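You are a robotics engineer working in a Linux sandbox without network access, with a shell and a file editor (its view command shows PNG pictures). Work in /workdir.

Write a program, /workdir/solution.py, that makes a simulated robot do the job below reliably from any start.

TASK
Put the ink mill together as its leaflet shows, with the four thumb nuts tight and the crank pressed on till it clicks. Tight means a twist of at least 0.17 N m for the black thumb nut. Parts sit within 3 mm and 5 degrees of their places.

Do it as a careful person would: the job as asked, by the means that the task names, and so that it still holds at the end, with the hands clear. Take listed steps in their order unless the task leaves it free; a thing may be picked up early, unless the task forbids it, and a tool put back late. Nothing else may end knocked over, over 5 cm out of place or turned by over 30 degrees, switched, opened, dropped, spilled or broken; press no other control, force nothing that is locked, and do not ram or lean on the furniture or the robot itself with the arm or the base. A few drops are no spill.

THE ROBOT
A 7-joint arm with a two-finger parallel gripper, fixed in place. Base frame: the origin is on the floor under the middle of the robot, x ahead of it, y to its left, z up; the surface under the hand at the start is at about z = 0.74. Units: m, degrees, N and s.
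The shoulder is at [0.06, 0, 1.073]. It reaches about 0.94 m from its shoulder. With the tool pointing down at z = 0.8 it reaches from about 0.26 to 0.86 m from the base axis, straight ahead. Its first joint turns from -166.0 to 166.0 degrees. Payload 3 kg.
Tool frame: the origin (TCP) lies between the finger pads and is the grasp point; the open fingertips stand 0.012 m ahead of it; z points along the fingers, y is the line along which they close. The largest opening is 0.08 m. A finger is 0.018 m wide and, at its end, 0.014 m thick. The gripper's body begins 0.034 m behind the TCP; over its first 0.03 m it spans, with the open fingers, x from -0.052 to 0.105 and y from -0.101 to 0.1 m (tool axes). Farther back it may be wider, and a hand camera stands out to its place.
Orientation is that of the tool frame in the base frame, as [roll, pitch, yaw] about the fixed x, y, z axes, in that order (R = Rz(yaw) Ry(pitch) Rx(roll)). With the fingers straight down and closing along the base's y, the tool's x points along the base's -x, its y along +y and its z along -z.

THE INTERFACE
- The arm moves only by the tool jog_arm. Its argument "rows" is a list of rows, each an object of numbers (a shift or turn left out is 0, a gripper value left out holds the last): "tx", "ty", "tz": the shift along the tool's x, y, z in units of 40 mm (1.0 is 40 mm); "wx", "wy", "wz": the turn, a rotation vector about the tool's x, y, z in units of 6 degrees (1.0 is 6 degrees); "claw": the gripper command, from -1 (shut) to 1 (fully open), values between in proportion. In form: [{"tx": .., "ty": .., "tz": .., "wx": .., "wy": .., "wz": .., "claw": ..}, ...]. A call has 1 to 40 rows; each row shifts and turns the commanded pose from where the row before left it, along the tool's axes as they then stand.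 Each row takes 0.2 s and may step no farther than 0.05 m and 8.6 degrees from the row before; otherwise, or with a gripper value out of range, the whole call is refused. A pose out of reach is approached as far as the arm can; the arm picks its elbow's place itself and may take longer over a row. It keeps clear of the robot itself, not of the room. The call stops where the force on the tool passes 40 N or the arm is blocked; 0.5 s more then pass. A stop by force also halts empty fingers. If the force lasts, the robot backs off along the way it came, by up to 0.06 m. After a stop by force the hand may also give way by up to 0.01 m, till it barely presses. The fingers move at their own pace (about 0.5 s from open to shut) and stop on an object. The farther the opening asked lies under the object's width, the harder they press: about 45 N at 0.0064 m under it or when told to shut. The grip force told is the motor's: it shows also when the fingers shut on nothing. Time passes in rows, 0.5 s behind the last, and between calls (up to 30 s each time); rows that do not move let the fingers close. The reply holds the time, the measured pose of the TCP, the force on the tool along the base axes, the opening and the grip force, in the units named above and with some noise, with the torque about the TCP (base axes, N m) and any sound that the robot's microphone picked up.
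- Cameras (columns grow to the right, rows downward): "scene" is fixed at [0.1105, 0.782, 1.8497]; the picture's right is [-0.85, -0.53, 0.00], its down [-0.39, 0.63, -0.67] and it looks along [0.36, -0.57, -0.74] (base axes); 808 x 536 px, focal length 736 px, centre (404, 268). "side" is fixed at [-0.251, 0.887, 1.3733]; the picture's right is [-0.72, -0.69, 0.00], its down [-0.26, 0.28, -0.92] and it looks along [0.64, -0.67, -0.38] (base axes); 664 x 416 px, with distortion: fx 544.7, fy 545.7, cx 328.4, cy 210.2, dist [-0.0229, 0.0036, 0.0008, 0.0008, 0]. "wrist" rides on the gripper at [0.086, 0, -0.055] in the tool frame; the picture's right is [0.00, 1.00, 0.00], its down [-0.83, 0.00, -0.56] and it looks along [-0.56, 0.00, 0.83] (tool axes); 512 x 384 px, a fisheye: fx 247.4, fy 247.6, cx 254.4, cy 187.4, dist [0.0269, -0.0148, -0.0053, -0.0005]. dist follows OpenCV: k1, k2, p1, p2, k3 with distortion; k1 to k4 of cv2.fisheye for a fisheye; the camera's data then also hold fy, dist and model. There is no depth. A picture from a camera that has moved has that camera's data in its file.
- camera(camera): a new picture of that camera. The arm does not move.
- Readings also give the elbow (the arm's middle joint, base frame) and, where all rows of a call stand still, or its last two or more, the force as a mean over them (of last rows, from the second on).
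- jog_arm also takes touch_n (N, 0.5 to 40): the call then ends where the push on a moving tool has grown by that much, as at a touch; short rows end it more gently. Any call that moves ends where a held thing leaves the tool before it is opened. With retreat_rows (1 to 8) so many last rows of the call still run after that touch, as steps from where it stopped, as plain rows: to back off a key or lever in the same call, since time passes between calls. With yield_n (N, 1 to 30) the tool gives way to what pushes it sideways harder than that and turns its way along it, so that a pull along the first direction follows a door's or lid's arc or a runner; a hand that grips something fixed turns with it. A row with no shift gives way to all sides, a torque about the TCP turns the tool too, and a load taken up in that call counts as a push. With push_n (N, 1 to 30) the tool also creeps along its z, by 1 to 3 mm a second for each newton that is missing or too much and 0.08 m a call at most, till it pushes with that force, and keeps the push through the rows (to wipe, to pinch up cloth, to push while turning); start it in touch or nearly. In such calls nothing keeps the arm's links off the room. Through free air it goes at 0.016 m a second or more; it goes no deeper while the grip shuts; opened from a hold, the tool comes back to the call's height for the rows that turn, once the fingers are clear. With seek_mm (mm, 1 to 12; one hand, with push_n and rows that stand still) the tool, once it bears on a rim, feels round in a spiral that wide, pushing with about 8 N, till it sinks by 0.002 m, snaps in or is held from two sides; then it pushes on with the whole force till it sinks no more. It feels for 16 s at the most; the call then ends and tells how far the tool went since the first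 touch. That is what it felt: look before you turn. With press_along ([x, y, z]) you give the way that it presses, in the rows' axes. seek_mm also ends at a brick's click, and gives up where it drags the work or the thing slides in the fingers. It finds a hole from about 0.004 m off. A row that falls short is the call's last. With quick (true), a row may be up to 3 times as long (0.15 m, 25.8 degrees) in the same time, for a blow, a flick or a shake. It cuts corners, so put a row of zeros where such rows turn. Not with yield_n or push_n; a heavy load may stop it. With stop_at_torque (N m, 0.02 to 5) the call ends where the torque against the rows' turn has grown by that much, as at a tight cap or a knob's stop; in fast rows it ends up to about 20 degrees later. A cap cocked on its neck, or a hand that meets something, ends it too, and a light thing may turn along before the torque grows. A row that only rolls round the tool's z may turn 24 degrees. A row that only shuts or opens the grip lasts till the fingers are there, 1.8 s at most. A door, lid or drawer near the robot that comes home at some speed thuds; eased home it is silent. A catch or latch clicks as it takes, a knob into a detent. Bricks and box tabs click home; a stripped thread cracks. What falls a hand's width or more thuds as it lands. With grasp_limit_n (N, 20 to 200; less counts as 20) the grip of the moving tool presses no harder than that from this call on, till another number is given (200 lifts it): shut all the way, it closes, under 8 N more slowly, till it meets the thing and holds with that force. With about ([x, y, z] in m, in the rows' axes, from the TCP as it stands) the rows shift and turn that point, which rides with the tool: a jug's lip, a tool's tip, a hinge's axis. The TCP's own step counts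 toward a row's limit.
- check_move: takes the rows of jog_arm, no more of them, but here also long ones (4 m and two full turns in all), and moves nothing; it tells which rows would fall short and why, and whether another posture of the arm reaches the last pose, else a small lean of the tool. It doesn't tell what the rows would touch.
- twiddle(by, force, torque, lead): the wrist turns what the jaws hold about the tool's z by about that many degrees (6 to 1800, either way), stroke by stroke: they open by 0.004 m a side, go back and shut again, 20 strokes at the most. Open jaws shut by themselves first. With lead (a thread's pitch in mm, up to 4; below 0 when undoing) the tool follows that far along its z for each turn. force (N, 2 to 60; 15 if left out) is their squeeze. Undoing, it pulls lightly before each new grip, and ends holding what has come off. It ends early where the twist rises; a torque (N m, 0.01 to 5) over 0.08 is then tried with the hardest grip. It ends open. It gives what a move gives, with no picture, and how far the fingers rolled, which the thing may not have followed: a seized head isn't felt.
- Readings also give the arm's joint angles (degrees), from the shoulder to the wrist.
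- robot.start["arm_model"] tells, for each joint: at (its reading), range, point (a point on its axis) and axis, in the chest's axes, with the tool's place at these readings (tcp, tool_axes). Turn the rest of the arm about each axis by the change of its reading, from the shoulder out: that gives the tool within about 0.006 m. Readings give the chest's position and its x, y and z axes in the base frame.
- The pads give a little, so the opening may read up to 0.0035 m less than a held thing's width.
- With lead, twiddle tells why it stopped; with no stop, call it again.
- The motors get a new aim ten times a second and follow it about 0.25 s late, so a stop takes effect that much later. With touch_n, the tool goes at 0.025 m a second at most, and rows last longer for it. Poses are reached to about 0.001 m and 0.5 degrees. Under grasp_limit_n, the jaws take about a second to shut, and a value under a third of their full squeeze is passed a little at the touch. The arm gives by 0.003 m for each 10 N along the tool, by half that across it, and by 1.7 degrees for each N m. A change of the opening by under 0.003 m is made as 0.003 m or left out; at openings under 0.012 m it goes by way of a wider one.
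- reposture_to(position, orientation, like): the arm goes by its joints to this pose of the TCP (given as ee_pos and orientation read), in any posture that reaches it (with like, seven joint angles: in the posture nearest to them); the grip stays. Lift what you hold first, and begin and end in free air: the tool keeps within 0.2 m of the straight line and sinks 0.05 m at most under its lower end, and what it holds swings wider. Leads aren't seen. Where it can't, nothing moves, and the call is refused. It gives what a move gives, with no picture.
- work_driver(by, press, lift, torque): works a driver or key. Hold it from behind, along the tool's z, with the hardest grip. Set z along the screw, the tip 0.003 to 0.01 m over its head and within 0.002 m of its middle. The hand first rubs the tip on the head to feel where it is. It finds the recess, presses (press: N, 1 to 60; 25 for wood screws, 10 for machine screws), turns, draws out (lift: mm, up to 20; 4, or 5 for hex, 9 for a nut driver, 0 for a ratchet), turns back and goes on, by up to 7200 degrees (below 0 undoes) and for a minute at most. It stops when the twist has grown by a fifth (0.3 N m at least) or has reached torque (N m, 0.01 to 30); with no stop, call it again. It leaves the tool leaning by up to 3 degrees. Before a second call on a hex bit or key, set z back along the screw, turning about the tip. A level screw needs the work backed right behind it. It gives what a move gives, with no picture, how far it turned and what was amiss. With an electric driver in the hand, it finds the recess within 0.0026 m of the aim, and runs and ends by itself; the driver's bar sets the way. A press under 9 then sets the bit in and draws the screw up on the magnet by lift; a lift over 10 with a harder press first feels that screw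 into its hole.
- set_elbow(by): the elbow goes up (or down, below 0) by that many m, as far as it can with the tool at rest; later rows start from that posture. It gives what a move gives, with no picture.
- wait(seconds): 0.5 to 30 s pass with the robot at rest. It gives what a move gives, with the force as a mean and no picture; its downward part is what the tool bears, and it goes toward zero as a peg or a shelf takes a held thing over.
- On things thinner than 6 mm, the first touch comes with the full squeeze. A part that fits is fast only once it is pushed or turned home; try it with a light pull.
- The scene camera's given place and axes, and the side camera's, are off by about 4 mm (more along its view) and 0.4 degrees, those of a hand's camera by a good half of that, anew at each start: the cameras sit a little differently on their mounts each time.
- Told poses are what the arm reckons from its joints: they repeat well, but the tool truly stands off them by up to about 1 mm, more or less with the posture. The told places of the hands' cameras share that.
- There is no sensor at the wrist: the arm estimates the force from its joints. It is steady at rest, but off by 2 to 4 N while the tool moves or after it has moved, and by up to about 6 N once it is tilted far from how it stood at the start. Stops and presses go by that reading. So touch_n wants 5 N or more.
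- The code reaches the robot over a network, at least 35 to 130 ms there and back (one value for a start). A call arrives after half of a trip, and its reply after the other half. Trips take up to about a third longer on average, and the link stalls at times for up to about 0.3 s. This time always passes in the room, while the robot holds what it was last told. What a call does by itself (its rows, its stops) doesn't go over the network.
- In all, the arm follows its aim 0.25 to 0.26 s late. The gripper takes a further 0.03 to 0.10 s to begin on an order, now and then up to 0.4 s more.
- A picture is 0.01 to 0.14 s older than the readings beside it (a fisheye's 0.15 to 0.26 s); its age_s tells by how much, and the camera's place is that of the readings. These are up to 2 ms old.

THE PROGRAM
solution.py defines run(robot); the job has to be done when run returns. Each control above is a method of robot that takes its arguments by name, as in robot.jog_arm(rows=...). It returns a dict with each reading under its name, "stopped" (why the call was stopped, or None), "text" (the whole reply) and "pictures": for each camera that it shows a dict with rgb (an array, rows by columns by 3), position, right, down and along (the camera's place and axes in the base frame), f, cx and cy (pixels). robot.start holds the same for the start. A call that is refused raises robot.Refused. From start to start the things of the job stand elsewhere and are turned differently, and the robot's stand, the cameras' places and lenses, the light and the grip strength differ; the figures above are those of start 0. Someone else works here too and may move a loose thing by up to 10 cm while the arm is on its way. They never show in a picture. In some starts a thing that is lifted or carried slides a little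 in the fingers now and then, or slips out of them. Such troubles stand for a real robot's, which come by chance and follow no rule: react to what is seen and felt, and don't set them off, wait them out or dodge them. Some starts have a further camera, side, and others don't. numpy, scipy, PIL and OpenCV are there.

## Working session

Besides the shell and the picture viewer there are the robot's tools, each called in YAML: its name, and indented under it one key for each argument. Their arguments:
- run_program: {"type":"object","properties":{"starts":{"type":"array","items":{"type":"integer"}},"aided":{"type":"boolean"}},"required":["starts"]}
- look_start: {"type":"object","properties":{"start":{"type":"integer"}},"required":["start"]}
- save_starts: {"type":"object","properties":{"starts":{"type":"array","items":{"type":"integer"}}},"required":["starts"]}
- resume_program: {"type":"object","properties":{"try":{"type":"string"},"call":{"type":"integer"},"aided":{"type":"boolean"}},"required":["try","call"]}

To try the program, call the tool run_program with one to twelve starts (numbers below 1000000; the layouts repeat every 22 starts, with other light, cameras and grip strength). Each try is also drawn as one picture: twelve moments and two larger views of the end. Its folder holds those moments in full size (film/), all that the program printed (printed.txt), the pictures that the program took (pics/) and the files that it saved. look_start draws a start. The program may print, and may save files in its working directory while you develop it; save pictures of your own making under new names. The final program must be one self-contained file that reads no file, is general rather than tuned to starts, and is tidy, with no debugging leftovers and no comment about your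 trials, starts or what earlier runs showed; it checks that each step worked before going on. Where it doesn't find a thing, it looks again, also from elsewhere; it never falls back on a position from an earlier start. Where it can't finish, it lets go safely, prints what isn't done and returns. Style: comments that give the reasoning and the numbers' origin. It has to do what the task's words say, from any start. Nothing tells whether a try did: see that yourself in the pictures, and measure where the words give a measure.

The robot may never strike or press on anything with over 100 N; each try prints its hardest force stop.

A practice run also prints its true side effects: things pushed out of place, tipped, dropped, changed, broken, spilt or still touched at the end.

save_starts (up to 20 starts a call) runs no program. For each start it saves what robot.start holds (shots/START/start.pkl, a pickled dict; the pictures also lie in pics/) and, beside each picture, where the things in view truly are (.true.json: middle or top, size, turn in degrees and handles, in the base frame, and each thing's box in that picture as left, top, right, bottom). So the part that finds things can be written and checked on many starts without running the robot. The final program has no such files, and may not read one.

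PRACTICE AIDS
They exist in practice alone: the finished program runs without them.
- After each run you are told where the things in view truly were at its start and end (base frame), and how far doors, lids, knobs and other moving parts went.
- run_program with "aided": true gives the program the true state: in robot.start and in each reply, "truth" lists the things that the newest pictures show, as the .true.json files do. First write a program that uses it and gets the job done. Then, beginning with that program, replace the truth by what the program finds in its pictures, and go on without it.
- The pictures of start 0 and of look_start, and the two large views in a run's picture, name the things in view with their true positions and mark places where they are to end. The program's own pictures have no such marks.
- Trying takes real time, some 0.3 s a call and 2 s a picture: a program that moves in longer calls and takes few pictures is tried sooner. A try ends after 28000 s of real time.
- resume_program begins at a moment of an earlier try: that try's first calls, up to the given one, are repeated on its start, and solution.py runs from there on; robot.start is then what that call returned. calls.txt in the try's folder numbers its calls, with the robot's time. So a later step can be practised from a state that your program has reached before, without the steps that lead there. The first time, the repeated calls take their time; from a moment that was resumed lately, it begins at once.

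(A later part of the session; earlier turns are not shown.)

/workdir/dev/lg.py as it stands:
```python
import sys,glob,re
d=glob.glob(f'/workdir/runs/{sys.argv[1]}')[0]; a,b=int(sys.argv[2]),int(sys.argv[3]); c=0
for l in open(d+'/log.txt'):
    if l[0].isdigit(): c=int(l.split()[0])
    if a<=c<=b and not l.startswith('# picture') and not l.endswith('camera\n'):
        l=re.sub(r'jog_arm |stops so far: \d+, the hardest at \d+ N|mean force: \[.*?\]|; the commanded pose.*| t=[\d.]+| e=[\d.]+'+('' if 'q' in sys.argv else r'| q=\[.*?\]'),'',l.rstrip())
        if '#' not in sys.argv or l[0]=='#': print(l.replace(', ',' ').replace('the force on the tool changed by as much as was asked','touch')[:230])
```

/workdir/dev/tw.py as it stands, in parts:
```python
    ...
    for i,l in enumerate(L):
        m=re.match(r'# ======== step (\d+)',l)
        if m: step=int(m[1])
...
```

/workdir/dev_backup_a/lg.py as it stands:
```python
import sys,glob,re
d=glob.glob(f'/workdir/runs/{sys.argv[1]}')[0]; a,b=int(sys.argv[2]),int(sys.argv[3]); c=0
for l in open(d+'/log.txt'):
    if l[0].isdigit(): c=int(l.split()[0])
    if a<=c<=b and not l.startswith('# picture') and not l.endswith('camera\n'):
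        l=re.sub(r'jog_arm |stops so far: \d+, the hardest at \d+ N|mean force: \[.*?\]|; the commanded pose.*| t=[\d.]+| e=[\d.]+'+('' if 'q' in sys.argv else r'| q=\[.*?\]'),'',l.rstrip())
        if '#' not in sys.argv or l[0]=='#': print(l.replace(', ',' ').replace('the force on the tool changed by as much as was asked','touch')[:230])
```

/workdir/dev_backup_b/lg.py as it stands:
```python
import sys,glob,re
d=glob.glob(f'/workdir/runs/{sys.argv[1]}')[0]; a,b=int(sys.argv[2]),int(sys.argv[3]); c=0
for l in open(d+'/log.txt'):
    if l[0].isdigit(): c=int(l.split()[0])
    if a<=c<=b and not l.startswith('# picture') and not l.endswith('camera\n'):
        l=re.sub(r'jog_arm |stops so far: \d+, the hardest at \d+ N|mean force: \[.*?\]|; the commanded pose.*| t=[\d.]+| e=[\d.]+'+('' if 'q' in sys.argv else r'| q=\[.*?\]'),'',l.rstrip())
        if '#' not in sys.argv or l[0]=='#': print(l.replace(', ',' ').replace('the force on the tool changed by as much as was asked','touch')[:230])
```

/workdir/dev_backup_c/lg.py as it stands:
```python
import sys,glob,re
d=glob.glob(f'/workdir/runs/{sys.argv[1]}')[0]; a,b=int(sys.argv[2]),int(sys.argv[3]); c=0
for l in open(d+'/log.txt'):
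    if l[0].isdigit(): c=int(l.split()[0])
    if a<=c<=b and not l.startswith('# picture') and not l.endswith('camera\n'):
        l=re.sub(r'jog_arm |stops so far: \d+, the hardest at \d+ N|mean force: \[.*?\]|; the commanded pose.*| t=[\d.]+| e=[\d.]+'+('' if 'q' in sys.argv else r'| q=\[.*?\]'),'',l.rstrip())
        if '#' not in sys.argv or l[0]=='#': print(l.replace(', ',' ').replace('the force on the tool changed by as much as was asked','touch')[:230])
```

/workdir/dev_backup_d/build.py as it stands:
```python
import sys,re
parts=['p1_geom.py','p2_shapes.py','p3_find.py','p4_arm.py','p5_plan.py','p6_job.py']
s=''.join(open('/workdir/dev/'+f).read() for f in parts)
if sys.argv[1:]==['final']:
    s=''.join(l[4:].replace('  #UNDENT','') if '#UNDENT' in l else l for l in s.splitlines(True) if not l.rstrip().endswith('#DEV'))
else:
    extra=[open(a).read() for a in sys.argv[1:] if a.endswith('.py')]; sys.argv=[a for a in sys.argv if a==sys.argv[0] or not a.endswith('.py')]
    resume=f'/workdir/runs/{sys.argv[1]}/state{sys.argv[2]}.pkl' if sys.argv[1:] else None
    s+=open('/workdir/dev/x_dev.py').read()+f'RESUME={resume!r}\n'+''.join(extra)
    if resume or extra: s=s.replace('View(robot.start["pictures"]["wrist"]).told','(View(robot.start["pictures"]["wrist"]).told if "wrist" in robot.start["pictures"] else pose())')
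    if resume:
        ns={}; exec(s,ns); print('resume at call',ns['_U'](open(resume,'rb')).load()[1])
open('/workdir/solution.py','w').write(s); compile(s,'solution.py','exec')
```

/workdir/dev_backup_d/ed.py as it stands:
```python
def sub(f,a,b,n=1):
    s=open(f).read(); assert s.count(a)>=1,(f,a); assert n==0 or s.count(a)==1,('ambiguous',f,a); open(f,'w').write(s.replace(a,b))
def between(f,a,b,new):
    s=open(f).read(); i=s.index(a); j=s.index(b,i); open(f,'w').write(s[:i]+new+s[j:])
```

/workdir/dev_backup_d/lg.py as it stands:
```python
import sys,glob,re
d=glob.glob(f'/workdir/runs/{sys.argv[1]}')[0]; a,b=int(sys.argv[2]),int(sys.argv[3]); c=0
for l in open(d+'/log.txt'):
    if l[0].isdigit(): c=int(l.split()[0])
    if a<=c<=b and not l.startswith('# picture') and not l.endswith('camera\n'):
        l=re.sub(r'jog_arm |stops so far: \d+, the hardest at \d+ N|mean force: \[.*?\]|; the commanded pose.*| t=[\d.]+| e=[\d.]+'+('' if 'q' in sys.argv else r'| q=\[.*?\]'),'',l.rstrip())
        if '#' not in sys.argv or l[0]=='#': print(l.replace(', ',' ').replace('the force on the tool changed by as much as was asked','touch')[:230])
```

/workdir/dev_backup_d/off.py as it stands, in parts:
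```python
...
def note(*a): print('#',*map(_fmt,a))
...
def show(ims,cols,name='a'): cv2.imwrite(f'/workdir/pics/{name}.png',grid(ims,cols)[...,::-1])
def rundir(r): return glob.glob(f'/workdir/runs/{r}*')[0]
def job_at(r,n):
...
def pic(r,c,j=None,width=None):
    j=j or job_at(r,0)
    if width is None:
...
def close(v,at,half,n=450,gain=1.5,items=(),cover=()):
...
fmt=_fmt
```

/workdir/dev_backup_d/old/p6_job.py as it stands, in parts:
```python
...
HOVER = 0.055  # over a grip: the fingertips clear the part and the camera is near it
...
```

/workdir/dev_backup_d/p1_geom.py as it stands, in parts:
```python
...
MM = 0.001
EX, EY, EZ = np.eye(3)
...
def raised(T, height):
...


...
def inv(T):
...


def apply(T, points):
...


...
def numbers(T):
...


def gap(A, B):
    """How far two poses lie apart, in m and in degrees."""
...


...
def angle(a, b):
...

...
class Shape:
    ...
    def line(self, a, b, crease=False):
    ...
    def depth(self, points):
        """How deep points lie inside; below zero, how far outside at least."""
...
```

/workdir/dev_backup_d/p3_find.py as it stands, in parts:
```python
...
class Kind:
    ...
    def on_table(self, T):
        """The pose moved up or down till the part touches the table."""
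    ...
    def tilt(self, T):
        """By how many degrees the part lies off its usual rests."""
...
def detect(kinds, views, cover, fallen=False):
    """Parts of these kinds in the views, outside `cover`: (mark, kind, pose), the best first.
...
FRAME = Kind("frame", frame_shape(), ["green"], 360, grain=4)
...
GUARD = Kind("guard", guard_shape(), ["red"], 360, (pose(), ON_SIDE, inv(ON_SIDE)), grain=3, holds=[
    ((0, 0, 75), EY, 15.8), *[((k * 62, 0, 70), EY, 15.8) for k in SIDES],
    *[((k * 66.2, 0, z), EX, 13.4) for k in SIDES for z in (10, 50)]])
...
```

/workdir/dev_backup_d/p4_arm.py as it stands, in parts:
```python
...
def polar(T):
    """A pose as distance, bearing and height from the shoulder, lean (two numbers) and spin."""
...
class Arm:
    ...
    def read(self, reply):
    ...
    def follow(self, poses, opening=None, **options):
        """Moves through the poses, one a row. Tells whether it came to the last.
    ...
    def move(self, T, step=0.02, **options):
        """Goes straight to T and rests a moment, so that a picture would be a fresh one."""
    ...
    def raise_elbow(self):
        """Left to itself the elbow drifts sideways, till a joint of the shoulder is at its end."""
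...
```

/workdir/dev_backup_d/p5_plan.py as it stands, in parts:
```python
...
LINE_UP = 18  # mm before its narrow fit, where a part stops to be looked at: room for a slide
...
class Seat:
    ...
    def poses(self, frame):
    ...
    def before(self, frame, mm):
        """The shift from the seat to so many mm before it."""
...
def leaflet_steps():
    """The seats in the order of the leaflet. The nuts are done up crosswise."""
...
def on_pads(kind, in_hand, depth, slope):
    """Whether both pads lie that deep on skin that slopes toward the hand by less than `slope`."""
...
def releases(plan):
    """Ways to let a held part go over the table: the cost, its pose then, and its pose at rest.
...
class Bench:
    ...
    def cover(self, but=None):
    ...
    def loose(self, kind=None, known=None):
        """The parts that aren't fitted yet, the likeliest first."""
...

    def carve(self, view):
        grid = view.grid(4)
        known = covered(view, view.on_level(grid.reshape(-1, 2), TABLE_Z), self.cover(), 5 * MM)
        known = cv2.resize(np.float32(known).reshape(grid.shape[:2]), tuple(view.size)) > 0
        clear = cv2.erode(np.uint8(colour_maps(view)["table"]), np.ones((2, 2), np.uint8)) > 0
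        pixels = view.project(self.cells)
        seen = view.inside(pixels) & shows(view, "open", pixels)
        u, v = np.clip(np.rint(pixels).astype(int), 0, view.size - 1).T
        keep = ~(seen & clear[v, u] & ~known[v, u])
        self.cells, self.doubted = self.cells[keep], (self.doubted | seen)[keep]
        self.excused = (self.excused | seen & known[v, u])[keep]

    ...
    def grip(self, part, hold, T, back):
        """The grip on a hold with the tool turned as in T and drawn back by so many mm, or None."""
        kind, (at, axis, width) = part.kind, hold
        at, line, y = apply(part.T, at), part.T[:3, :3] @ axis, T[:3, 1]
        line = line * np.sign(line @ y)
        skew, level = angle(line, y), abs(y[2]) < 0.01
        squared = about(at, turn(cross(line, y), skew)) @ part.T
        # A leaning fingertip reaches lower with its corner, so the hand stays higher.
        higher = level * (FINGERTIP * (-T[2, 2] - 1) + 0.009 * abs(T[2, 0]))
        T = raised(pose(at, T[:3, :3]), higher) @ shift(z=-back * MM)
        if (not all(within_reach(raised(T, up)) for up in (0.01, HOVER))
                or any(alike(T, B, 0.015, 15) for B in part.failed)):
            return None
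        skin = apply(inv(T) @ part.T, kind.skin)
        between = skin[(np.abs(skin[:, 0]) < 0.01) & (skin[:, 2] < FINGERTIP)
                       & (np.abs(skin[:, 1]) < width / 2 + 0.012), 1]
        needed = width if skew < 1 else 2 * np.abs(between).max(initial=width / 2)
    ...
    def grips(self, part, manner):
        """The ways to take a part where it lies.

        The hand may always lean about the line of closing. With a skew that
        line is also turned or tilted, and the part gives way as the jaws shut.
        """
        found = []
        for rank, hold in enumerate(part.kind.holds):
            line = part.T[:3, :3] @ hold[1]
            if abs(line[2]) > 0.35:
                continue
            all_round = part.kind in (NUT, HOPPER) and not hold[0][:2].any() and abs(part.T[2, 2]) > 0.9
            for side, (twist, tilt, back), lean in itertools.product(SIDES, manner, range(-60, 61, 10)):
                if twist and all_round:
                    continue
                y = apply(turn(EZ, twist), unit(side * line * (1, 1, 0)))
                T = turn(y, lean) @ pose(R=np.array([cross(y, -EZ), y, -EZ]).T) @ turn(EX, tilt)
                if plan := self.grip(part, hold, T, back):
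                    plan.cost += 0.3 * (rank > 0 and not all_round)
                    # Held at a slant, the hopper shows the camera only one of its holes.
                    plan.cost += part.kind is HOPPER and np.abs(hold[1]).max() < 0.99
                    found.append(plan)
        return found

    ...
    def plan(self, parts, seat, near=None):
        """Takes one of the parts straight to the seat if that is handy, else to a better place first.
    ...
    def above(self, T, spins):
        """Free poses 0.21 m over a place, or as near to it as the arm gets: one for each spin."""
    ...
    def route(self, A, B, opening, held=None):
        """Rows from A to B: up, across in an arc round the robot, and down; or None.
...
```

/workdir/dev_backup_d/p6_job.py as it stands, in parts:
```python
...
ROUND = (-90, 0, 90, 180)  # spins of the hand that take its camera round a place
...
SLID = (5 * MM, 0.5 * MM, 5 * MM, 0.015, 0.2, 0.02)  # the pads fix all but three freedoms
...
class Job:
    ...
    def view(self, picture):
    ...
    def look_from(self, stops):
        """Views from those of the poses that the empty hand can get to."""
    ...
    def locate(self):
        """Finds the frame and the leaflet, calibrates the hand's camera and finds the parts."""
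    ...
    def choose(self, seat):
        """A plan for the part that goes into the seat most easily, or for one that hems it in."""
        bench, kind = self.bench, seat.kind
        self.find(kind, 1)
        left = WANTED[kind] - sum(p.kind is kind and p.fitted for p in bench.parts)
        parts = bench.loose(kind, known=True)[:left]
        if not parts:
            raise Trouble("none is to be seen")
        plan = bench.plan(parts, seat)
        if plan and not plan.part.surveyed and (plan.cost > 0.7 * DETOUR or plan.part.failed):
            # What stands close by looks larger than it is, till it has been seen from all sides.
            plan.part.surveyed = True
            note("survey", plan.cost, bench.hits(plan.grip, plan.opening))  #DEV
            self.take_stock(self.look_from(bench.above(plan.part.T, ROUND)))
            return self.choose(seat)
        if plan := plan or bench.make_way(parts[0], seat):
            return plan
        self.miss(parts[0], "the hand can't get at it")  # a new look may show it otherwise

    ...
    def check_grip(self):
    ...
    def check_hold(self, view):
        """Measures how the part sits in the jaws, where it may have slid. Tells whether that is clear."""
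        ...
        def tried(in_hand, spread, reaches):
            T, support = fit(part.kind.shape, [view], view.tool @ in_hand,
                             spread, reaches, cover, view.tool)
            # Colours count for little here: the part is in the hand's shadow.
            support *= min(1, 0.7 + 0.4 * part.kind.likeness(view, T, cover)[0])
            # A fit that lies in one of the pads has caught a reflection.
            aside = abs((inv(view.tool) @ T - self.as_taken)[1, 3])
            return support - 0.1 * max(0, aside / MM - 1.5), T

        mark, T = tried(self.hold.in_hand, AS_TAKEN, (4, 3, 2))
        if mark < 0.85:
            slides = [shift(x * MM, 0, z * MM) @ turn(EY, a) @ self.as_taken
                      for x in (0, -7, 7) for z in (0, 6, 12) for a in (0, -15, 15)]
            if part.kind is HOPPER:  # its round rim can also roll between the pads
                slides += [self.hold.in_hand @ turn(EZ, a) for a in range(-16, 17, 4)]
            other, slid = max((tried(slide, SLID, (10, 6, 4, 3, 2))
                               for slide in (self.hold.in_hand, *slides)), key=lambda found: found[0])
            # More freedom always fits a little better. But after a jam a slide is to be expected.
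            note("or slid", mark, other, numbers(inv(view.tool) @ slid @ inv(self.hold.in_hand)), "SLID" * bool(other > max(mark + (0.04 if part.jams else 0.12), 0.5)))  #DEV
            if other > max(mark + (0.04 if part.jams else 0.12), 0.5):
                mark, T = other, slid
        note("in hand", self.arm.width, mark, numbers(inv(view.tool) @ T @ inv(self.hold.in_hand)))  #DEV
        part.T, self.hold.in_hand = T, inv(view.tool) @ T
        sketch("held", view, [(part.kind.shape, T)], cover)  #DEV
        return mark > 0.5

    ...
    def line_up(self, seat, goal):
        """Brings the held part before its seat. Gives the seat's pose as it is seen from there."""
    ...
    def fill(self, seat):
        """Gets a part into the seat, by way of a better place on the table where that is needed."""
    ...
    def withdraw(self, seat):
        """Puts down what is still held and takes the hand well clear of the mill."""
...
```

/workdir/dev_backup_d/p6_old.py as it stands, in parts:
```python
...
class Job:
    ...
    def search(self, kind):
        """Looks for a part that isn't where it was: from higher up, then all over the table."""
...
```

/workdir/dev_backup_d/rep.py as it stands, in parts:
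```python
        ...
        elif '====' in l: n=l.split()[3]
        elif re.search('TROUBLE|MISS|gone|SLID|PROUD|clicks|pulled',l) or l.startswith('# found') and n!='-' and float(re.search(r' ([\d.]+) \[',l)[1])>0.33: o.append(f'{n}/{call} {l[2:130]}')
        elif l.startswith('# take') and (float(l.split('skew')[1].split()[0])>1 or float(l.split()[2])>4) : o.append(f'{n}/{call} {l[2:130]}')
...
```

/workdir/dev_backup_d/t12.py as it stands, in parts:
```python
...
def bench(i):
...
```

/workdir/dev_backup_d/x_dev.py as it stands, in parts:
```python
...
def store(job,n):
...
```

View /workdir/pics/a.png

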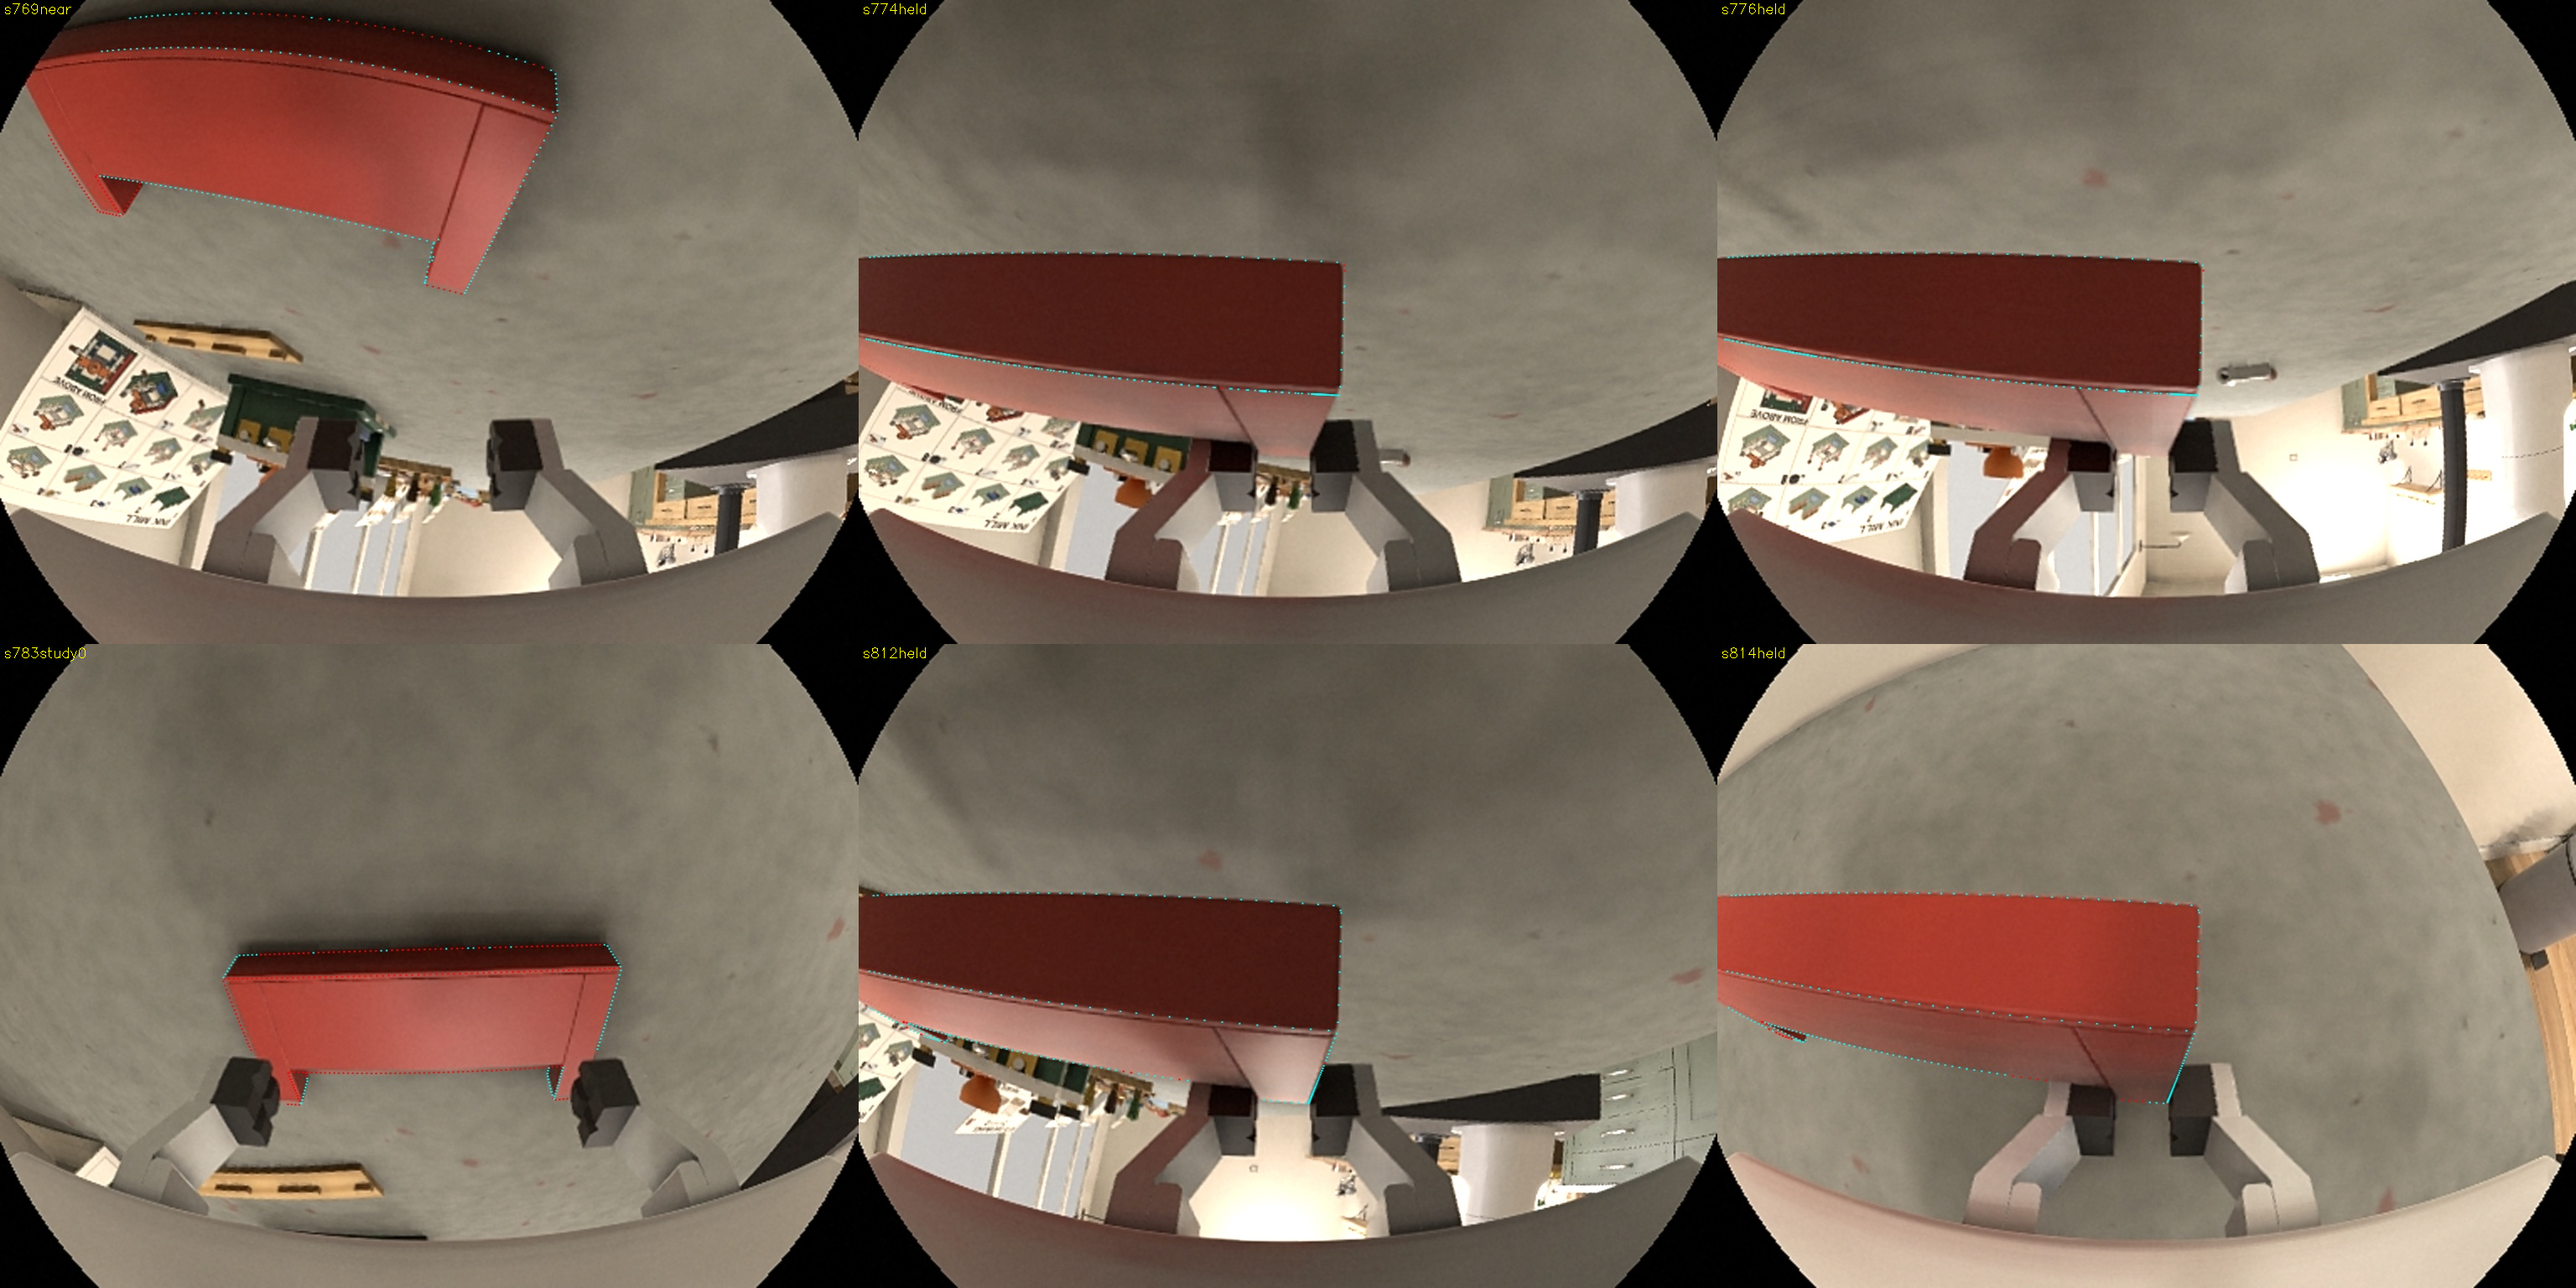

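```bash
cd /workdir/dev; cat off.py; cat t12.py | head -40
```

```text
import json,pickle,time,sys,glob,os
exec(''.join(open(f'/workdir/dev/{f}').read() for f in ('p1_geom.py','p2_shapes.py','p3_find.py','p4_arm.py','p5_plan.py','p6_job.py','x_dev.py')))
def note(*a): print('#',*map(_fmt,a))
def sketch(*a): pass
def grid(ims,cols):
    ims=list(ims)
    while len(ims)%cols: ims.append(np.zeros_like(ims[0]))
    return np.vstack([np.hstack(ims[i:i+cols]) for i in range(0,len(ims),cols)])
def show(ims,cols,name='a'): cv2.imwrite(f'/workdir/pics/{name}.png',grid(ims,cols)[...,::-1])
def rundir(r): return glob.glob(f'/workdir/runs/{r}*')[0]
def job_at(r,n):
    j=Job.__new__(Job); load_state(j,f'{rundir(r)}/state{n}.pkl'); return j
def pic(r,c,j=None,width=None):
    j=j or job_at(r,0)
    if width is None:
        width=0.08
        for l in open(rundir(r)+'/log.txt'):
            if l[0].isdigit() and int(l.split()[0])<c and ' w=' in l: width=float(l.split(' w=')[1].split()[0])
    j.arm=type('A',(),dict(width=width))
    return j.view(pickle.load(open(f'{rundir(r)}/c{c:03d}.pkl','rb')))
def ortho(v,T,hx,hy,s=0.2,gain=1.8,tick=10):
    """plane z=0 of T; picture right=+x, up=+y; mm"""
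    g=np.mgrid[-hx:hx:s,hy:-hy:-s].T; P=apply(T,np.dstack([g,0*g[...,0]])*MM)
    im=np.clip(v.sample(v.project(P),v.rgb.astype(np.float32))*gain,0,255).astype(np.uint8).copy()
    for i in range(-int(hx/tick),int(hx/tick)+1):
        u=int(round((hx+i*tick)/s)); cv2.putText(im,str(i*tick),(u-8,10),0,0.33,(255,255,0),1)
        for j in range(-int(hy/tick),int(hy/tick)+1):
            w=int(round((hy-j*tick)/s)); cv2.circle(im,(u,w),1,(255,0,255) if i and j else (255,255,0),-1)
            if i==0: cv2.putText(im,str(j*tick),(0,w+3),0,0.33,(255,255,0),1)
    return im
def close(v,at,half,n=450,gain=1.5,items=(),cover=()):
    c=v.project(np.array(at)); r=half*v.focal[0]/np.linalg.norm(at-v.eye); k=n/2/r
    M=np.array([[k,0,n/2-k*c[0]],[0,k,n/2-k*c[1]]]); im=np.clip(cv2.warpAffine(v.rgb,M,(n,n),flags=cv2.INTER_CUBIC)*float(gain),0,255).astype(np.uint8)
    for sh,T in items:
        e=Edges(v,sh,T,2,[*v.cover,*cover])
        if not len(e.points): continue
        for p,m,s in zip(v.project(apply(T,e.points))*k+M[:,2],e.misses(T),e.strength):
            cv2.circle(im,(int(p[0]*16),int(p[1]*16)),10,(0,255,255) if abs(m)<1 and s>6 else (255,0,0),-1,cv2.LINE_AA,4)
    return im
KN=dict(dish=DISH,block=BLOCK,white=ROLLER,grey=DRIVE,bar=BAR,nut=NUT,hopper=HOPPER,guard=GUARD)
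def truth(i):
    seen={}
    for c in ['scene','wrist','side']:
        for t in json.load(open(f'/workdir/shots/{i}/pics/000_{c}.true.json'))['things']: seen[tuple(t['centre'])]=t
    out=[]
    for t in seen.values():
        k=t['name'].split()[-1]; x,y,z=t['centre']; a=t['yaw']
        if k=='roller':
            k=t['name'].split()[0]
            if k=='white': T=shift(x,y,.7637)@turn(EZ,a+180)@shift(0,-0.0065,0)
            else: T=shift(x,y,.7637)@turn(EZ,a)@shift(0,0.001,0)
        else: T=shift(x,y,.74)@turn(EZ,a+90)
        out.append((KN[k],T))
    return out
fmt=_fmt
from off import *
frames=pickle.load(open('frames.pkl','rb'))
def bench(i):
    st=pickle.load(open(f'../shots/{i}/start.pkl','rb')); v=View(st['pictures']['scene']); F=frames[i]
    B=Bench(F,find_leaflet(v,F)); B.parts+=[Part(k,T) for k,T in truth(i)]; B.cells=B.cells[:1]; B.doubted=B.doubted[:1]&False; B.excused=B.doubted
    return B
def play(B,p,seat,n=5):
    s=f'{seat.kind.name[:3]}{polar(p.T)[0]:.2f}'
    for _ in range(n):
        pl=B.plan([p],seat)
        if not pl: return s+' NONE!'
        skew=gap(pl.grip@pl.in_hand,p.T)[1]; T2=pl.goal@inv(pl.in_hand)
        s+=f"{'' if pl.rest is None else '>'}(w{pl.width*1000:.0f} l{angle(pl.grip[:3,2],-EZ):.0f}/{angle(T2[:3,2],-EZ):.0f} c{pl.cost:.1f}{'' if skew<1 else ' SKEW%d'%skew}"
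        if pl.rest is not None: s+=f" t{p.kind.tilt(pl.rest):.0f} e{gap(pl.goal,pl.rest)[1]:.0f} d{(pl.goal-p.kind.on_table(pl.goal))[2,3]*1000:.0f}"
        s+=')'
        if B.route(raised(pl.grip,0.04),raised(T2,0.04),pl.width,pl) is None: s+='NOROUTE'
        if pl.rest is None: return s
        p.T=pl.rest; p.detours+=p.kind.tilt(p.T)<20
    return s+' NOEND'
if __name__=='__main__':
  for i in map(int,sys.argv[1:]):
    B=bench(i); F=B.frame.T; t0=time.time(); o=[]
    for seat in leaflet_steps():
        c=B.loose(seat.kind)
        if not c and seat.kind is CRANK:
            for yaw in (0,90,180,270):
                p=Part(CRANK,F@shift(-0.15,-0.2)@turn(EZ,yaw)@CRANK.rests[yaw//90%2]); B.parts.append(p); o.append(play(B,p,seat)); B.parts.remove(p)
            continue
        if not c:
            B.parts.append(Part(seat.kind,seat.poses(F)[0],fitted=True)); continue
        p=min(c,key=lambda p:polar(p.T)[0]); o.append(play(B,p,seat))
        p.T=seat.poses(F)[0]; p.fitted=True
    print(i,round(time.time()-t0),*[x for x in o if 'NO' in x or 'SKEW' in x or x.count('>')>1 or x[:3]=='cra' and i<4],sum('>' in x for x in o),flush=True)
```

```bash
cd /workdir/dev; python - <<'E'
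from ed import *
sub('p6_job.py','''            # A fit that lies in one of the pads has caught a reflection.
            aside = abs((inv(view.tool) @ T - self.as_taken)[1, 3])
            return support - 0.1 * max(0, aside / MM - 1.5), T
''','''            # A fit that lies in one of the pads, or not between them, has caught the wrong edges.
            aside = abs((inv(view.tool) @ T - self.as_taken)[1, 3])
            outside = not on_pads(part.kind, inv(view.tool) @ T, 0, 1)
            return support - 0.1 * max(0, aside / MM - 1.5) - 0.3 * outside, T
''')
E
cat > t.py <<'E'
from off import *
r='026_start59'; j=job_at(r,17); B=j.bench; seat=leaflet_steps()[17]
g=B.loose(GUARD)[0]
for near,held in ((769,774),(785,790),(807,812)):
    v=pic(r,near,j)
    cands=[T for m,k,T in detect([GUARD],[v],B.cover(g),True)]
    if not cands: print('none'); continue
    g.T=cands[0]; g.failed=[]
    pl=B.plan([g],seat,near=raised(v.tool,-HOVER))
    print(near,pl.cost,polar(pl.grip),polar(v.tool),pl.in_hand[:3,3]/MM, 'rest tilt',GUARD.tilt(pl.rest),'early',gap(pl.goal,pl.rest)[1],'drop',(pl.goal-GUARD.on_table(pl.goal))[2,3]/MM,'lean',angle((pl.goal@inv(pl.in_hand))[:3,2],-EZ))
    v=pic(r,held,j); j.hold=dataclasses.replace(pl,cost=0); j.as_taken=pl.in_hand; j.hold_width=j.arm.width
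    j.check_hold(v); j.hold.grip=v.tool
    for c,goal,rest in sorted(releases(j.hold),key=lambda x:x[0])[:4]:
        print('   ',round(c,2),'tilt',GUARD.tilt(rest),'early',gap(goal,rest)[1],'drop',(goal-GUARD.on_table(goal))[2,3]/MM,'lean',angle((goal@inv(j.hold.in_hand))[:3,2],-EZ))
E
python t.py; python lg.py 026_start59 811 819 | cut -c1-150;
```

```text
none
785 11.147235180347918 [  0.64   6.62   0.76  28.11  15.51 138.69] [  0.63   6.75   0.82  28.75  14.09 135.67] [ -8.38 -66.2   19.19] rest tilt 0.4990968646891184 early 4.999999999999999 drop 2.459918432534902 lean 52.44882976789085
# or slid 0.244 0.945 [0.8 -0.7 4.7 | -3.5 -2.7 1.5] SLID
# in hand 0.0136 0.945 [0.8 -0.7 4.7 | -3.5 -2.7 1.5]
    10.25 tilt 90.40904793257121 early 0.0 drop 0.0 lean 30.762440240722928
    10.3 tilt 90.40904793257121 early 4.999999999999999 drop 0.0 lean 25.762440240722928
    10.4 tilt 90.40904793257121 early 4.999999999999999 drop 0.0 lean 35.76244024072292
    10.55 tilt 90.40904793257121 early 9.999999999999998 drop 0.0 lean 20.76244024072291
none
811 ((rows 5)) p=[0.6805 0.0558 0.8012] F=[0.1 0.7 -2.2] M=[0.14 0.22 -0.18] w=0.0136 g=37.2
# or slid 0.274 0.958 [0.5 -1.0 -0.1 | -4.1 -0.8 1.9] SLID
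# in hand 0.0136 0.958 [0.5 -1.0 -0.1 | -4.1 -0.8 1.9]
813 ((rows 23)) p=[0.622 0.083 0.7964] F=[-1.7 3.8 0.2] M=[-0.18 0.0 -0.12] w=0.0136 g=37.1
# in hand 0.0136 0.925 [0.1 -0.1 -0.1 | -0.0 0.1 -0.0]
815 ((rows 12) (touch_n 6)) p=[0.6227 0.0826 0.7628] F=[-2.2 3.5 1.9] M=[-0.1 -0.21 -0.08] w=0.0136 g=36.8
816 ((rows 1)) p=[0.6228 0.0825 0.7618] F=[-3.0 3.8 1.9] M=[-0.11 -0.1 0.03] w=0.0316 g=0.1 
817 ((rows 6)) p=[0.6049 0.1111 0.7917] F=[-0.7 2.7 2.2] M=[0.14 0.07 -0.17] w=0.0316 g=0.0
818 set_elbow ((by 0.3)) p=[0.605 0.111 0.7916] F=[-0.8 2.8 2.2] M=[0.12 0.05 -0.18] w=0.0316 g=0.1 out of reach approached as far as the arm can: row
# elbow 0.254
819 ((rows 13)) p=[0.7092 0.0634 0.866] F=[0.8 2.3 -1.3] M=[-0.14 0.15 -0.06] w=0.0799 g=0.1
```

```bash
cd /workdir/dev; cat > dr.py <<'E'
from off import *
import re
for d in sorted(sum((glob.glob(f'/workdir/runs/{a}_start*') for a in sys.argv[1:]),[])):
    if not os.path.exists(d+'/state0.pkl'): continue
    try: F=job_at(d[14:],0).bench.frame.T
    except Exception as e: print(d,e); continue
    L=open(d+'/log.txt').read().split('\n'); step=0
    for i,l in enumerate(L):
        m=re.match(r'# ======== step (\d+)',l)
        if m: step=int(m[1])
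        if 'MISS it slipped' in l or 'MISS it fell' in l:
            prev=[x for x in L[i-6:i] if ' p=' in x][-1]; p=np.array(re.search(r'p=\[(.*?)\]',prev)[1].replace(',',' ').split(),float)
            f=[x[2:70] for x in L[i:i+14] if x.startswith('# found') and float(re.search(r' ([\d.]+) \[',x)[1])>0.45][:1]
            print(d[14:],step,prev.split()[0],(apply(inv(F),p)*1000).round(),*f)
E
python dr.py 020 022 026
```

```text
020_start28 14 506 [-145.  173.  150.] found thumb nut 0.911 [-0.165 0.185 -0.000218] 0
020_start31 1 47 [-105.  199.  150.] found bearing block 0.812 [-0.0994 0.183 -0.000128] 0
022_start45 10 197 [ -0. -53. 134.] found cap bar 0.596 [0.00229 -0.0656 0.0694] 47.6
022_start49 1 49 [-45. 323. 150.] found bearing block 0.843 [0.0141 0.315 0.00715] 90
022_start49 17 800 [  45. -324.  210.] found guard 0.982 [0.0528 -0.362 0.00806] 90
022_start49 17 867 [-152.  -99.  169.] found guard 0.966 [-0.206 -0.157 0.00787] 90
022_start50 10 261 [-111.   76.  161.] found cap bar 0.961 [-0.154 0.103 -0.000122] 0
022_start50 11 287 [-27. 258.  66.] found cap bar 0.7 [-0.0272 0.258 -4.06e-05] 0
022_start51 1 107 [-55. 389. 151.] found bearing block 0.917 [-0.0432 0.346 -0.00025] 0
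022_start51 1 281 [-183.  276.   54.] found bearing block 0.864 [-0.185 0.278 -0.00015] 0
026_start55 11 237 [-107.  234.  162.] found cap bar 0.928 [-0.134 0.262 -7.7e-05] 0
026_start59 2 65 [-38. 184.  55.] found bearing block 0.892 [-0.0444 0.178 -0.00023] 0
026_start59 17 753 [-156. -343.  100.] found guard 0.939 [-0.122 -0.341 0.00818] 90
026_start59 17 830 [-225. -282.  161.] found guard 0.988 [-0.112 -0.249 0.00809] 90
026_start63 5 121 [-139.  -99.  150.] found bearing block 0.778 [-0.175 -0.0806 0.0219] 180
```

```bash
cd /workdir/dev; python lg.py 022_start45 190 260 '#' | grep -vE "identify|elbow" | cut -c1-150 | head -50; python lg.py 022_start45 193 199 | cut -c1-200
```

```text
# close look cap bar 0.906 [0.2 1.0 -0.0 | -0.0 0.0 -0.1]
# take 0.303 True 0.0416 0.056 [0.534 -6.53 0.765 0 -0 -9.21] skew 0 [-1.02e-08 1.25e-09 25.5]
# gripped 0.041 [-0.5 1.1 -0.5 | 0.0 -0.2 0.2]
# or slid 0.808 0.819 [0.2 -0.3 0.1 | -0.3 -1.9 -0.3]
# in hand 0.041 0.808 [-0.2 -0.2 0.1 | -0.1 -0.4 -0.1]
# MISS it slipped out of the fingers
# found cap bar 0.596 [0.00229 -0.0656 0.0694] 47.6
# found cap bar 0.497 [0.00978 -0.0782 0.007] 90
# studied cap bar 0.516 51.5 [0.729 -0.283 0.623]
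# TROUBLE it slipped out of the fingers
# close look cap bar 0.891 [-0.3 0.2 -0.0 | 0.0 -0.0 -0.0]
# take 2.4 True 0.014 0.028 [0.467 32.3 0.755 9.18 -3.96 66.7] skew 4.91e-16 [-38.7 -4.61e-10 22.4]
# gripped 0.0133 [-0.1 -0.2 0.9 | -0.2 -0.3 -0.1]
# in hand 0.0133 0.955 [-0.5 -0.2 0.4 | 0.0 -0.0 -0.2]
# or slid 0.812 0.849 [0.1 -0.0 -0.3 | 0.0 -1.2 0.0]
# in hand 0.0133 0.812 [0.3 -0.0 0.0 | 0.0 -0.2 0.0]
# frame 0.709 [-0.2 0.1 0.0 | -0.1 0.0 -0.0]
# felt 19.4 [-3.0 -0.1 -19.1 | -0.2 0.2 0.1] [0.2 1.2 -1.8]
# sought 14.1 [-0.8 -2.7 -14.2 | 0.1 -2.3 3.7] [1.6 0.3 -0.3]
# TROUBLE it doesn't go in
# or slid 0.612 0.821 [-0.1 0.0 -0.3 | -0.3 -2.9 0.1] SLID
# in hand 0.0133 0.821 [-0.1 0.0 -0.3 | -0.3 -2.9 0.1]
# frame 0.747 [-0.0 -0.1 0.1 | -0.1 0.0 -0.0]
# or slid 0.812 0.828 [-0.3 0.0 0.2 | -0.0 0.0 -0.0]
# in hand 0.0133 0.812 [-0.2 0.0 0.1 | -0.0 -0.0 -0.0]
# frame 0.703 [-0.1 -0.4 0.1 | -0.0 -0.0 -0.0]
# felt 15 [-2.9 0.3 -14.8 | -0.3 -0.2 -0.0] [-1.2 1.4 1.7]
# sought 14.6 [-1.2 0.4 -14.6 | 0.4 -0.6 -0.0] [-1 -0.5 0.8]
# TROUBLE it doesn't go in
# in hand 0.0133 0.91 [-0.0 0.0 0.0 | -0.0 -0.1 -0.0]
# studied cap bar 0.894 0.115 [0.00183 0.000827 1]
# close look cap bar 0.89 [0.3 -0.5 -0.0 | -0.0 -0.0 -0.2]
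# take 2.41 True 0.014 0.028 [0.547 -33 0.756 6.74 -7.39 42.4] skew 0.0474 [-38.7 -2.39e-12 22.5]
# gripped 0.0133 [-0.4 -0.3 0.4 | 0.4 -0.4 0.4]
# in hand 0.0133 0.851 [0.0 0.2 -0.1 | 0.0 -0.1 0.0]
# in hand 0.0133 0.915 [-0.4 0.0 0.2 | 0.0 -0.2 0.1]
# frame 0.759 [0.0 0.0 -0.1 | -0.0 -0.0 -0.1]
# felt 16.9 [-3.5 -1.0 -16.5 | -0.2 -0.5 0.1] [-1.7 -0.3 -1.1]
# sought 0.559 [0.4 0.4 -0.6 | -0.2 0.2 0.2] [-1.8 0.4 -1.1]
# frame 0.763 [0.1 -0.2 0.3 | -0.0 -0.1 -0.1]
# seated 0.968 0.419 (0.85 0.595) [0.6 -0.3 0.4 | 0.3 0.2 -0.5]
# ======== step 11 call 258 cpu 150
# close look cap bar 0 [0.6 4.6 1.4 | 1.8 -0.7 1.5]
# MISS it isn't where it was
193 ((rows 9) (touch_n 6)) p=[0.591 -0.0596 0.7662] F=[-1.1 0.2 -1.0] M=[-0.07 0.01 0.06] w=0.0558 g=0.1
194 ((rows 1)) p=[0.591 -0.0598 0.766] F=[-1.1 0.1 -1.1] M=[-0.08 0.03 0.05] w=0.041 g=42.7 
# gripped 0.041 [-0.5 1.1 -0.5 | 0.0 -0.2 0.2]
195 ((rows 5)) p=[0.5907 -0.0601 0.8061] F=[-0.2 -0.2 -2.3] M=[-0.04 0.05 -0.09] w=0.041 g=42.9
# or slid 0.808 0.819 [0.2 -0.3 0.1 | -0.3 -1.9 -0.3]
# in hand 0.041 0.808 [-0.2 -0.2 0.1 | -0.1 -0.4 -0.1]
197 ((rows 20)) p=[0.7171 -0.1234 0.874] F=[-0.5 0.4 -1.1] M=[0.01 -0.05 0.05] w=0.0 g=23.3 stopped in row 20: the held thing left the tool
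# MISS it slipped out of the fingers
198 ((rows 18)) p=[0.7167 -0.1236 0.9398] F=[-0.7 0.4 -0.1] M=[-0.07 0.03 -0.02] w=0.0799 g=0.0
# found cap bar 0.596 [0.00229 -0.0656 0.0694] 47.6
# found cap bar 0.497 [0.00978 -0.0782 0.007] 90
```

```bash
cd /workdir/dev; ls ../runs/022_start45/c19[89]* ../runs/022_start45/c20[0-5]*; cat > t.py <<'E'
from off import *
r='022_start45'; j=job_at(r,10); F=j.bench.frame.T
cs=[int(f[-7:-4]) for f in sorted(glob.glob(rundir(r)+'/c*.pkl'))]
cs=[c for c in cs if 198<c<206][:3]
show([close(pic(r,c,j),apply(F,(0,-0.05,0.05)),0.1,420) for c in cs],3)
E
python t.py
```

```text
../runs/022_start45/c199.pkl
../runs/022_start45/c201.pkl
../runs/022_start45/c203.pkl
../runs/022_start45/c205.pkl
```

View /workdir/pics/a.png

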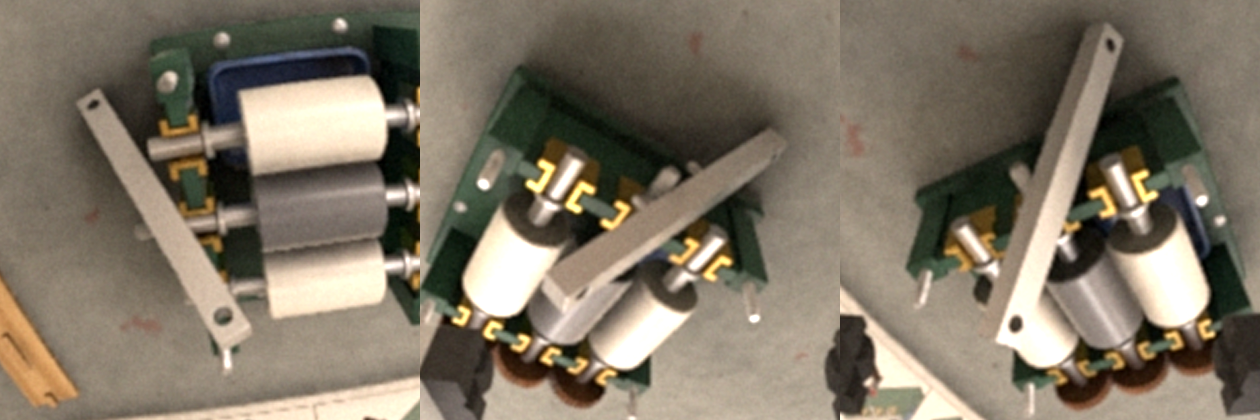

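```bash
cd /workdir/dev; python - <<'E'
from ed import *
sub('p6_job.py','''            # A fit that lies in one of the pads, or not between them, has caught the wrong edges.
            aside = abs((inv(view.tool) @ T - self.as_taken)[1, 3])
            outside = not on_pads(part.kind, inv(view.tool) @ T, 0, 1)
            return support - 0.1 * max(0, aside / MM - 1.5) - 0.3 * outside, T
''','''            # A fit that lies in one of the pads, or not between them, has caught the wrong edges.
            x, y, z = (inv(view.tool) @ T @ inv(self.as_taken))[:3, 3] / MM
            outside = not on_pads(part.kind, inv(view.tool) @ T, 0, 1)
            aside = abs((inv(view.tool) @ T - self.as_taken)[1, 3])
            return support - 0.1 * max(0, aside / MM - 1.5) - 0.3 * outside, T
''')
sub('p6_job.py','''            x, y, z = (inv(view.tool) @ T @ inv(self.as_taken))[:3, 3] / MM
''','')
sub('p6_job.py','''            other, slid = max((tried(slide, SLID, (10, 6, 4, 3, 2))
                               for slide in (self.hold.in_hand, *slides)), key=lambda found: found[0])
''','''            found = [tried(slide, SLID, (10, 6, 4, 3, 2)) for slide in (self.hold.in_hand, *slides)]
            # Of fits that are about as good, the one that has slid least is the likeliest.
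            other, slid = max(found, key=lambda f: f[0] - 0.004 / MM * np.linalg.norm(
                (inv(view.tool) @ f[1] @ inv(self.as_taken))[:3, 3]))
''')
sub('p5_plan.py','''            if abs(line[2]) > 0.35:
                continue
''','''            if abs(line[2]) > 0.75:
                continue
''')
sub('p5_plan.py','''        skew, level = angle(line, y), abs(y[2]) < 0.01
''','''        skew, level = angle(line, y), abs(y[2]) < 0.01
        if skew > 41:
            return None
''')
sub('p6_job.py','''        plan = bench.plan(parts, seat)
        if plan and''','''        # One that has fallen against the mill would be in the others' way.
        plan = bench.plan([p for p in parts if bench.on_mill(p)], seat) or bench.plan(parts, seat)
        if plan and''')
sub('p5_plan.py','''    def carve(self, view):
''','''    def on_mill(self, part):
        """Whether some of the part lies over the frame's base."""
        points = apply(inv(self.frame.T) @ part.T, part.kind.points) * (1, 1, 0)
        return FRAME.shape.depth(points + (0, 0, MM)).max() > 0

    def carve(self, view):
''')
E
cat > inj_mill.py <<'E'
def experiment(job, steps):
    job.locate(); store(job,0)
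    rng=np.random.default_rng(int(abs(job.mount[0,3])*1e7))
    first=FIRST[rng.integers(len(FIRST))]; note('INJECT from',first)
    bench,arm=job.bench,job.arm
    state={}; line_up=Job.line_up
    def drop_first(self,seat,goal):
        part=job.hold.part
        if state['drop']:
            state['drop']=False
            T=seat.before(bench.frame.T,seat.entry+LINE_UP)@goal@inv(job.hold.in_hand)
            arm.raise_elbow(); poses=bench.route(arm.T,T,arm.width,job.hold)
            at=np.array([apply(inv(bench.frame.T),P[:3,3]) for P in poses])
            over=[k for k,p in enumerate(at) if abs(p[0])<0.085 and -0.075<p[1]<0.095] or [len(poses)-1]
            k=rng.choice(over); arm.follow(poses[:k+1]); arm.grip(min(0.08,arm.width+0.03)); arm.move(raised(arm.T,0.05)); arm.grip(0)
            note('INJECTED drop',part.kind.name,at[k]*1000)
            if VIEWS:
                job.hold,h=None,job.hold
                job.look_from(bench.above(bench.frame.T,ROUND)); arm.grip(0); job.hold=h
            job.check_grip()
        return line_up(self,seat,goal)
    Job.line_up=drop_first
    for n,seat in enumerate(steps):
        store(job,n); state['drop']=n>=first and n not in SKIP
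        try: job.fill(seat); note('DONE',n)
        except Trouble as t:
            print('FAILED',n,t); note('FAILED',n,t); job.withdraw(seat); break
    return True
FIRST=(1,10,10,12); SKIP=(7,8,9); VIEWS=True
TRIES=6
E
python t12.py 0 3 5 9 2>&1 | tail -5 | cut -c1-300; python build.py inj_mill.py
```

```text
  File "/workdir/dev/t12.py", line 5, in bench
    B=Bench(F,find_leaflet(v,F)); B.parts+=[Part(k,T) for k,T in truth(i)]; B.cells=B.cells[:1]; B.doubted=B.doubted[:1]&False; B.excused=B.doubted
              ~~~~~~~~~~~~^^^^^
  File "<string>", line 937, in find_leaflet
TypeError: 'View' object is not iterable
```

```bash
cd /workdir/dev; sed -i 's/B=Bench(F,find_leaflet(v,F))/B=Bench(F,F@shift(0.17,0.03))/' t12.py; python - <<'E'
from off import *
j=job_at('026_start54',0); print(fmt(numbers(inv(j.bench.frame.T)@j.bench.leaflet.T)))
j=job_at('026_start55',0); print(fmt(numbers(inv(j.bench.frame.T)@j.bench.leaflet.T)))
E
python t12.py 0 3 2>&1 | tail -5 | cut -c1-300
```

```text
[181.8 -0.4 0.2 | 0.0 -0.1 0.1]
[171.2 -92.5 0.1 | -0.0 -0.0 0.9]
0 31 bea0.75(w15 l24/3 c5.4 SKEW28) bea0.75(w15 l16/0 c3.4 SKEW15) thu0.82(w23 l8/0 c1.4 SKEW7) hop0.88 NONE! cra0.50(w18 l0/0 c0.3) cra0.50(w18 l10/10 c1.4) cra0.50(w18 l0/0 c0.3) cra0.50(w18 l0/0 c0.3) 0
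3 30 bea0.53(w15 l16/8 c4.4 SKEW20) bea0.71(w15 l16/7 c6.0 SKEW33) cra0.59(w18 l0/0 c0.3) cra0.59(w18 l10/10 c1.4) cra0.59(w18 l0/0 c0.3) cra0.59(w18 l0/0 c0.3) 0
```

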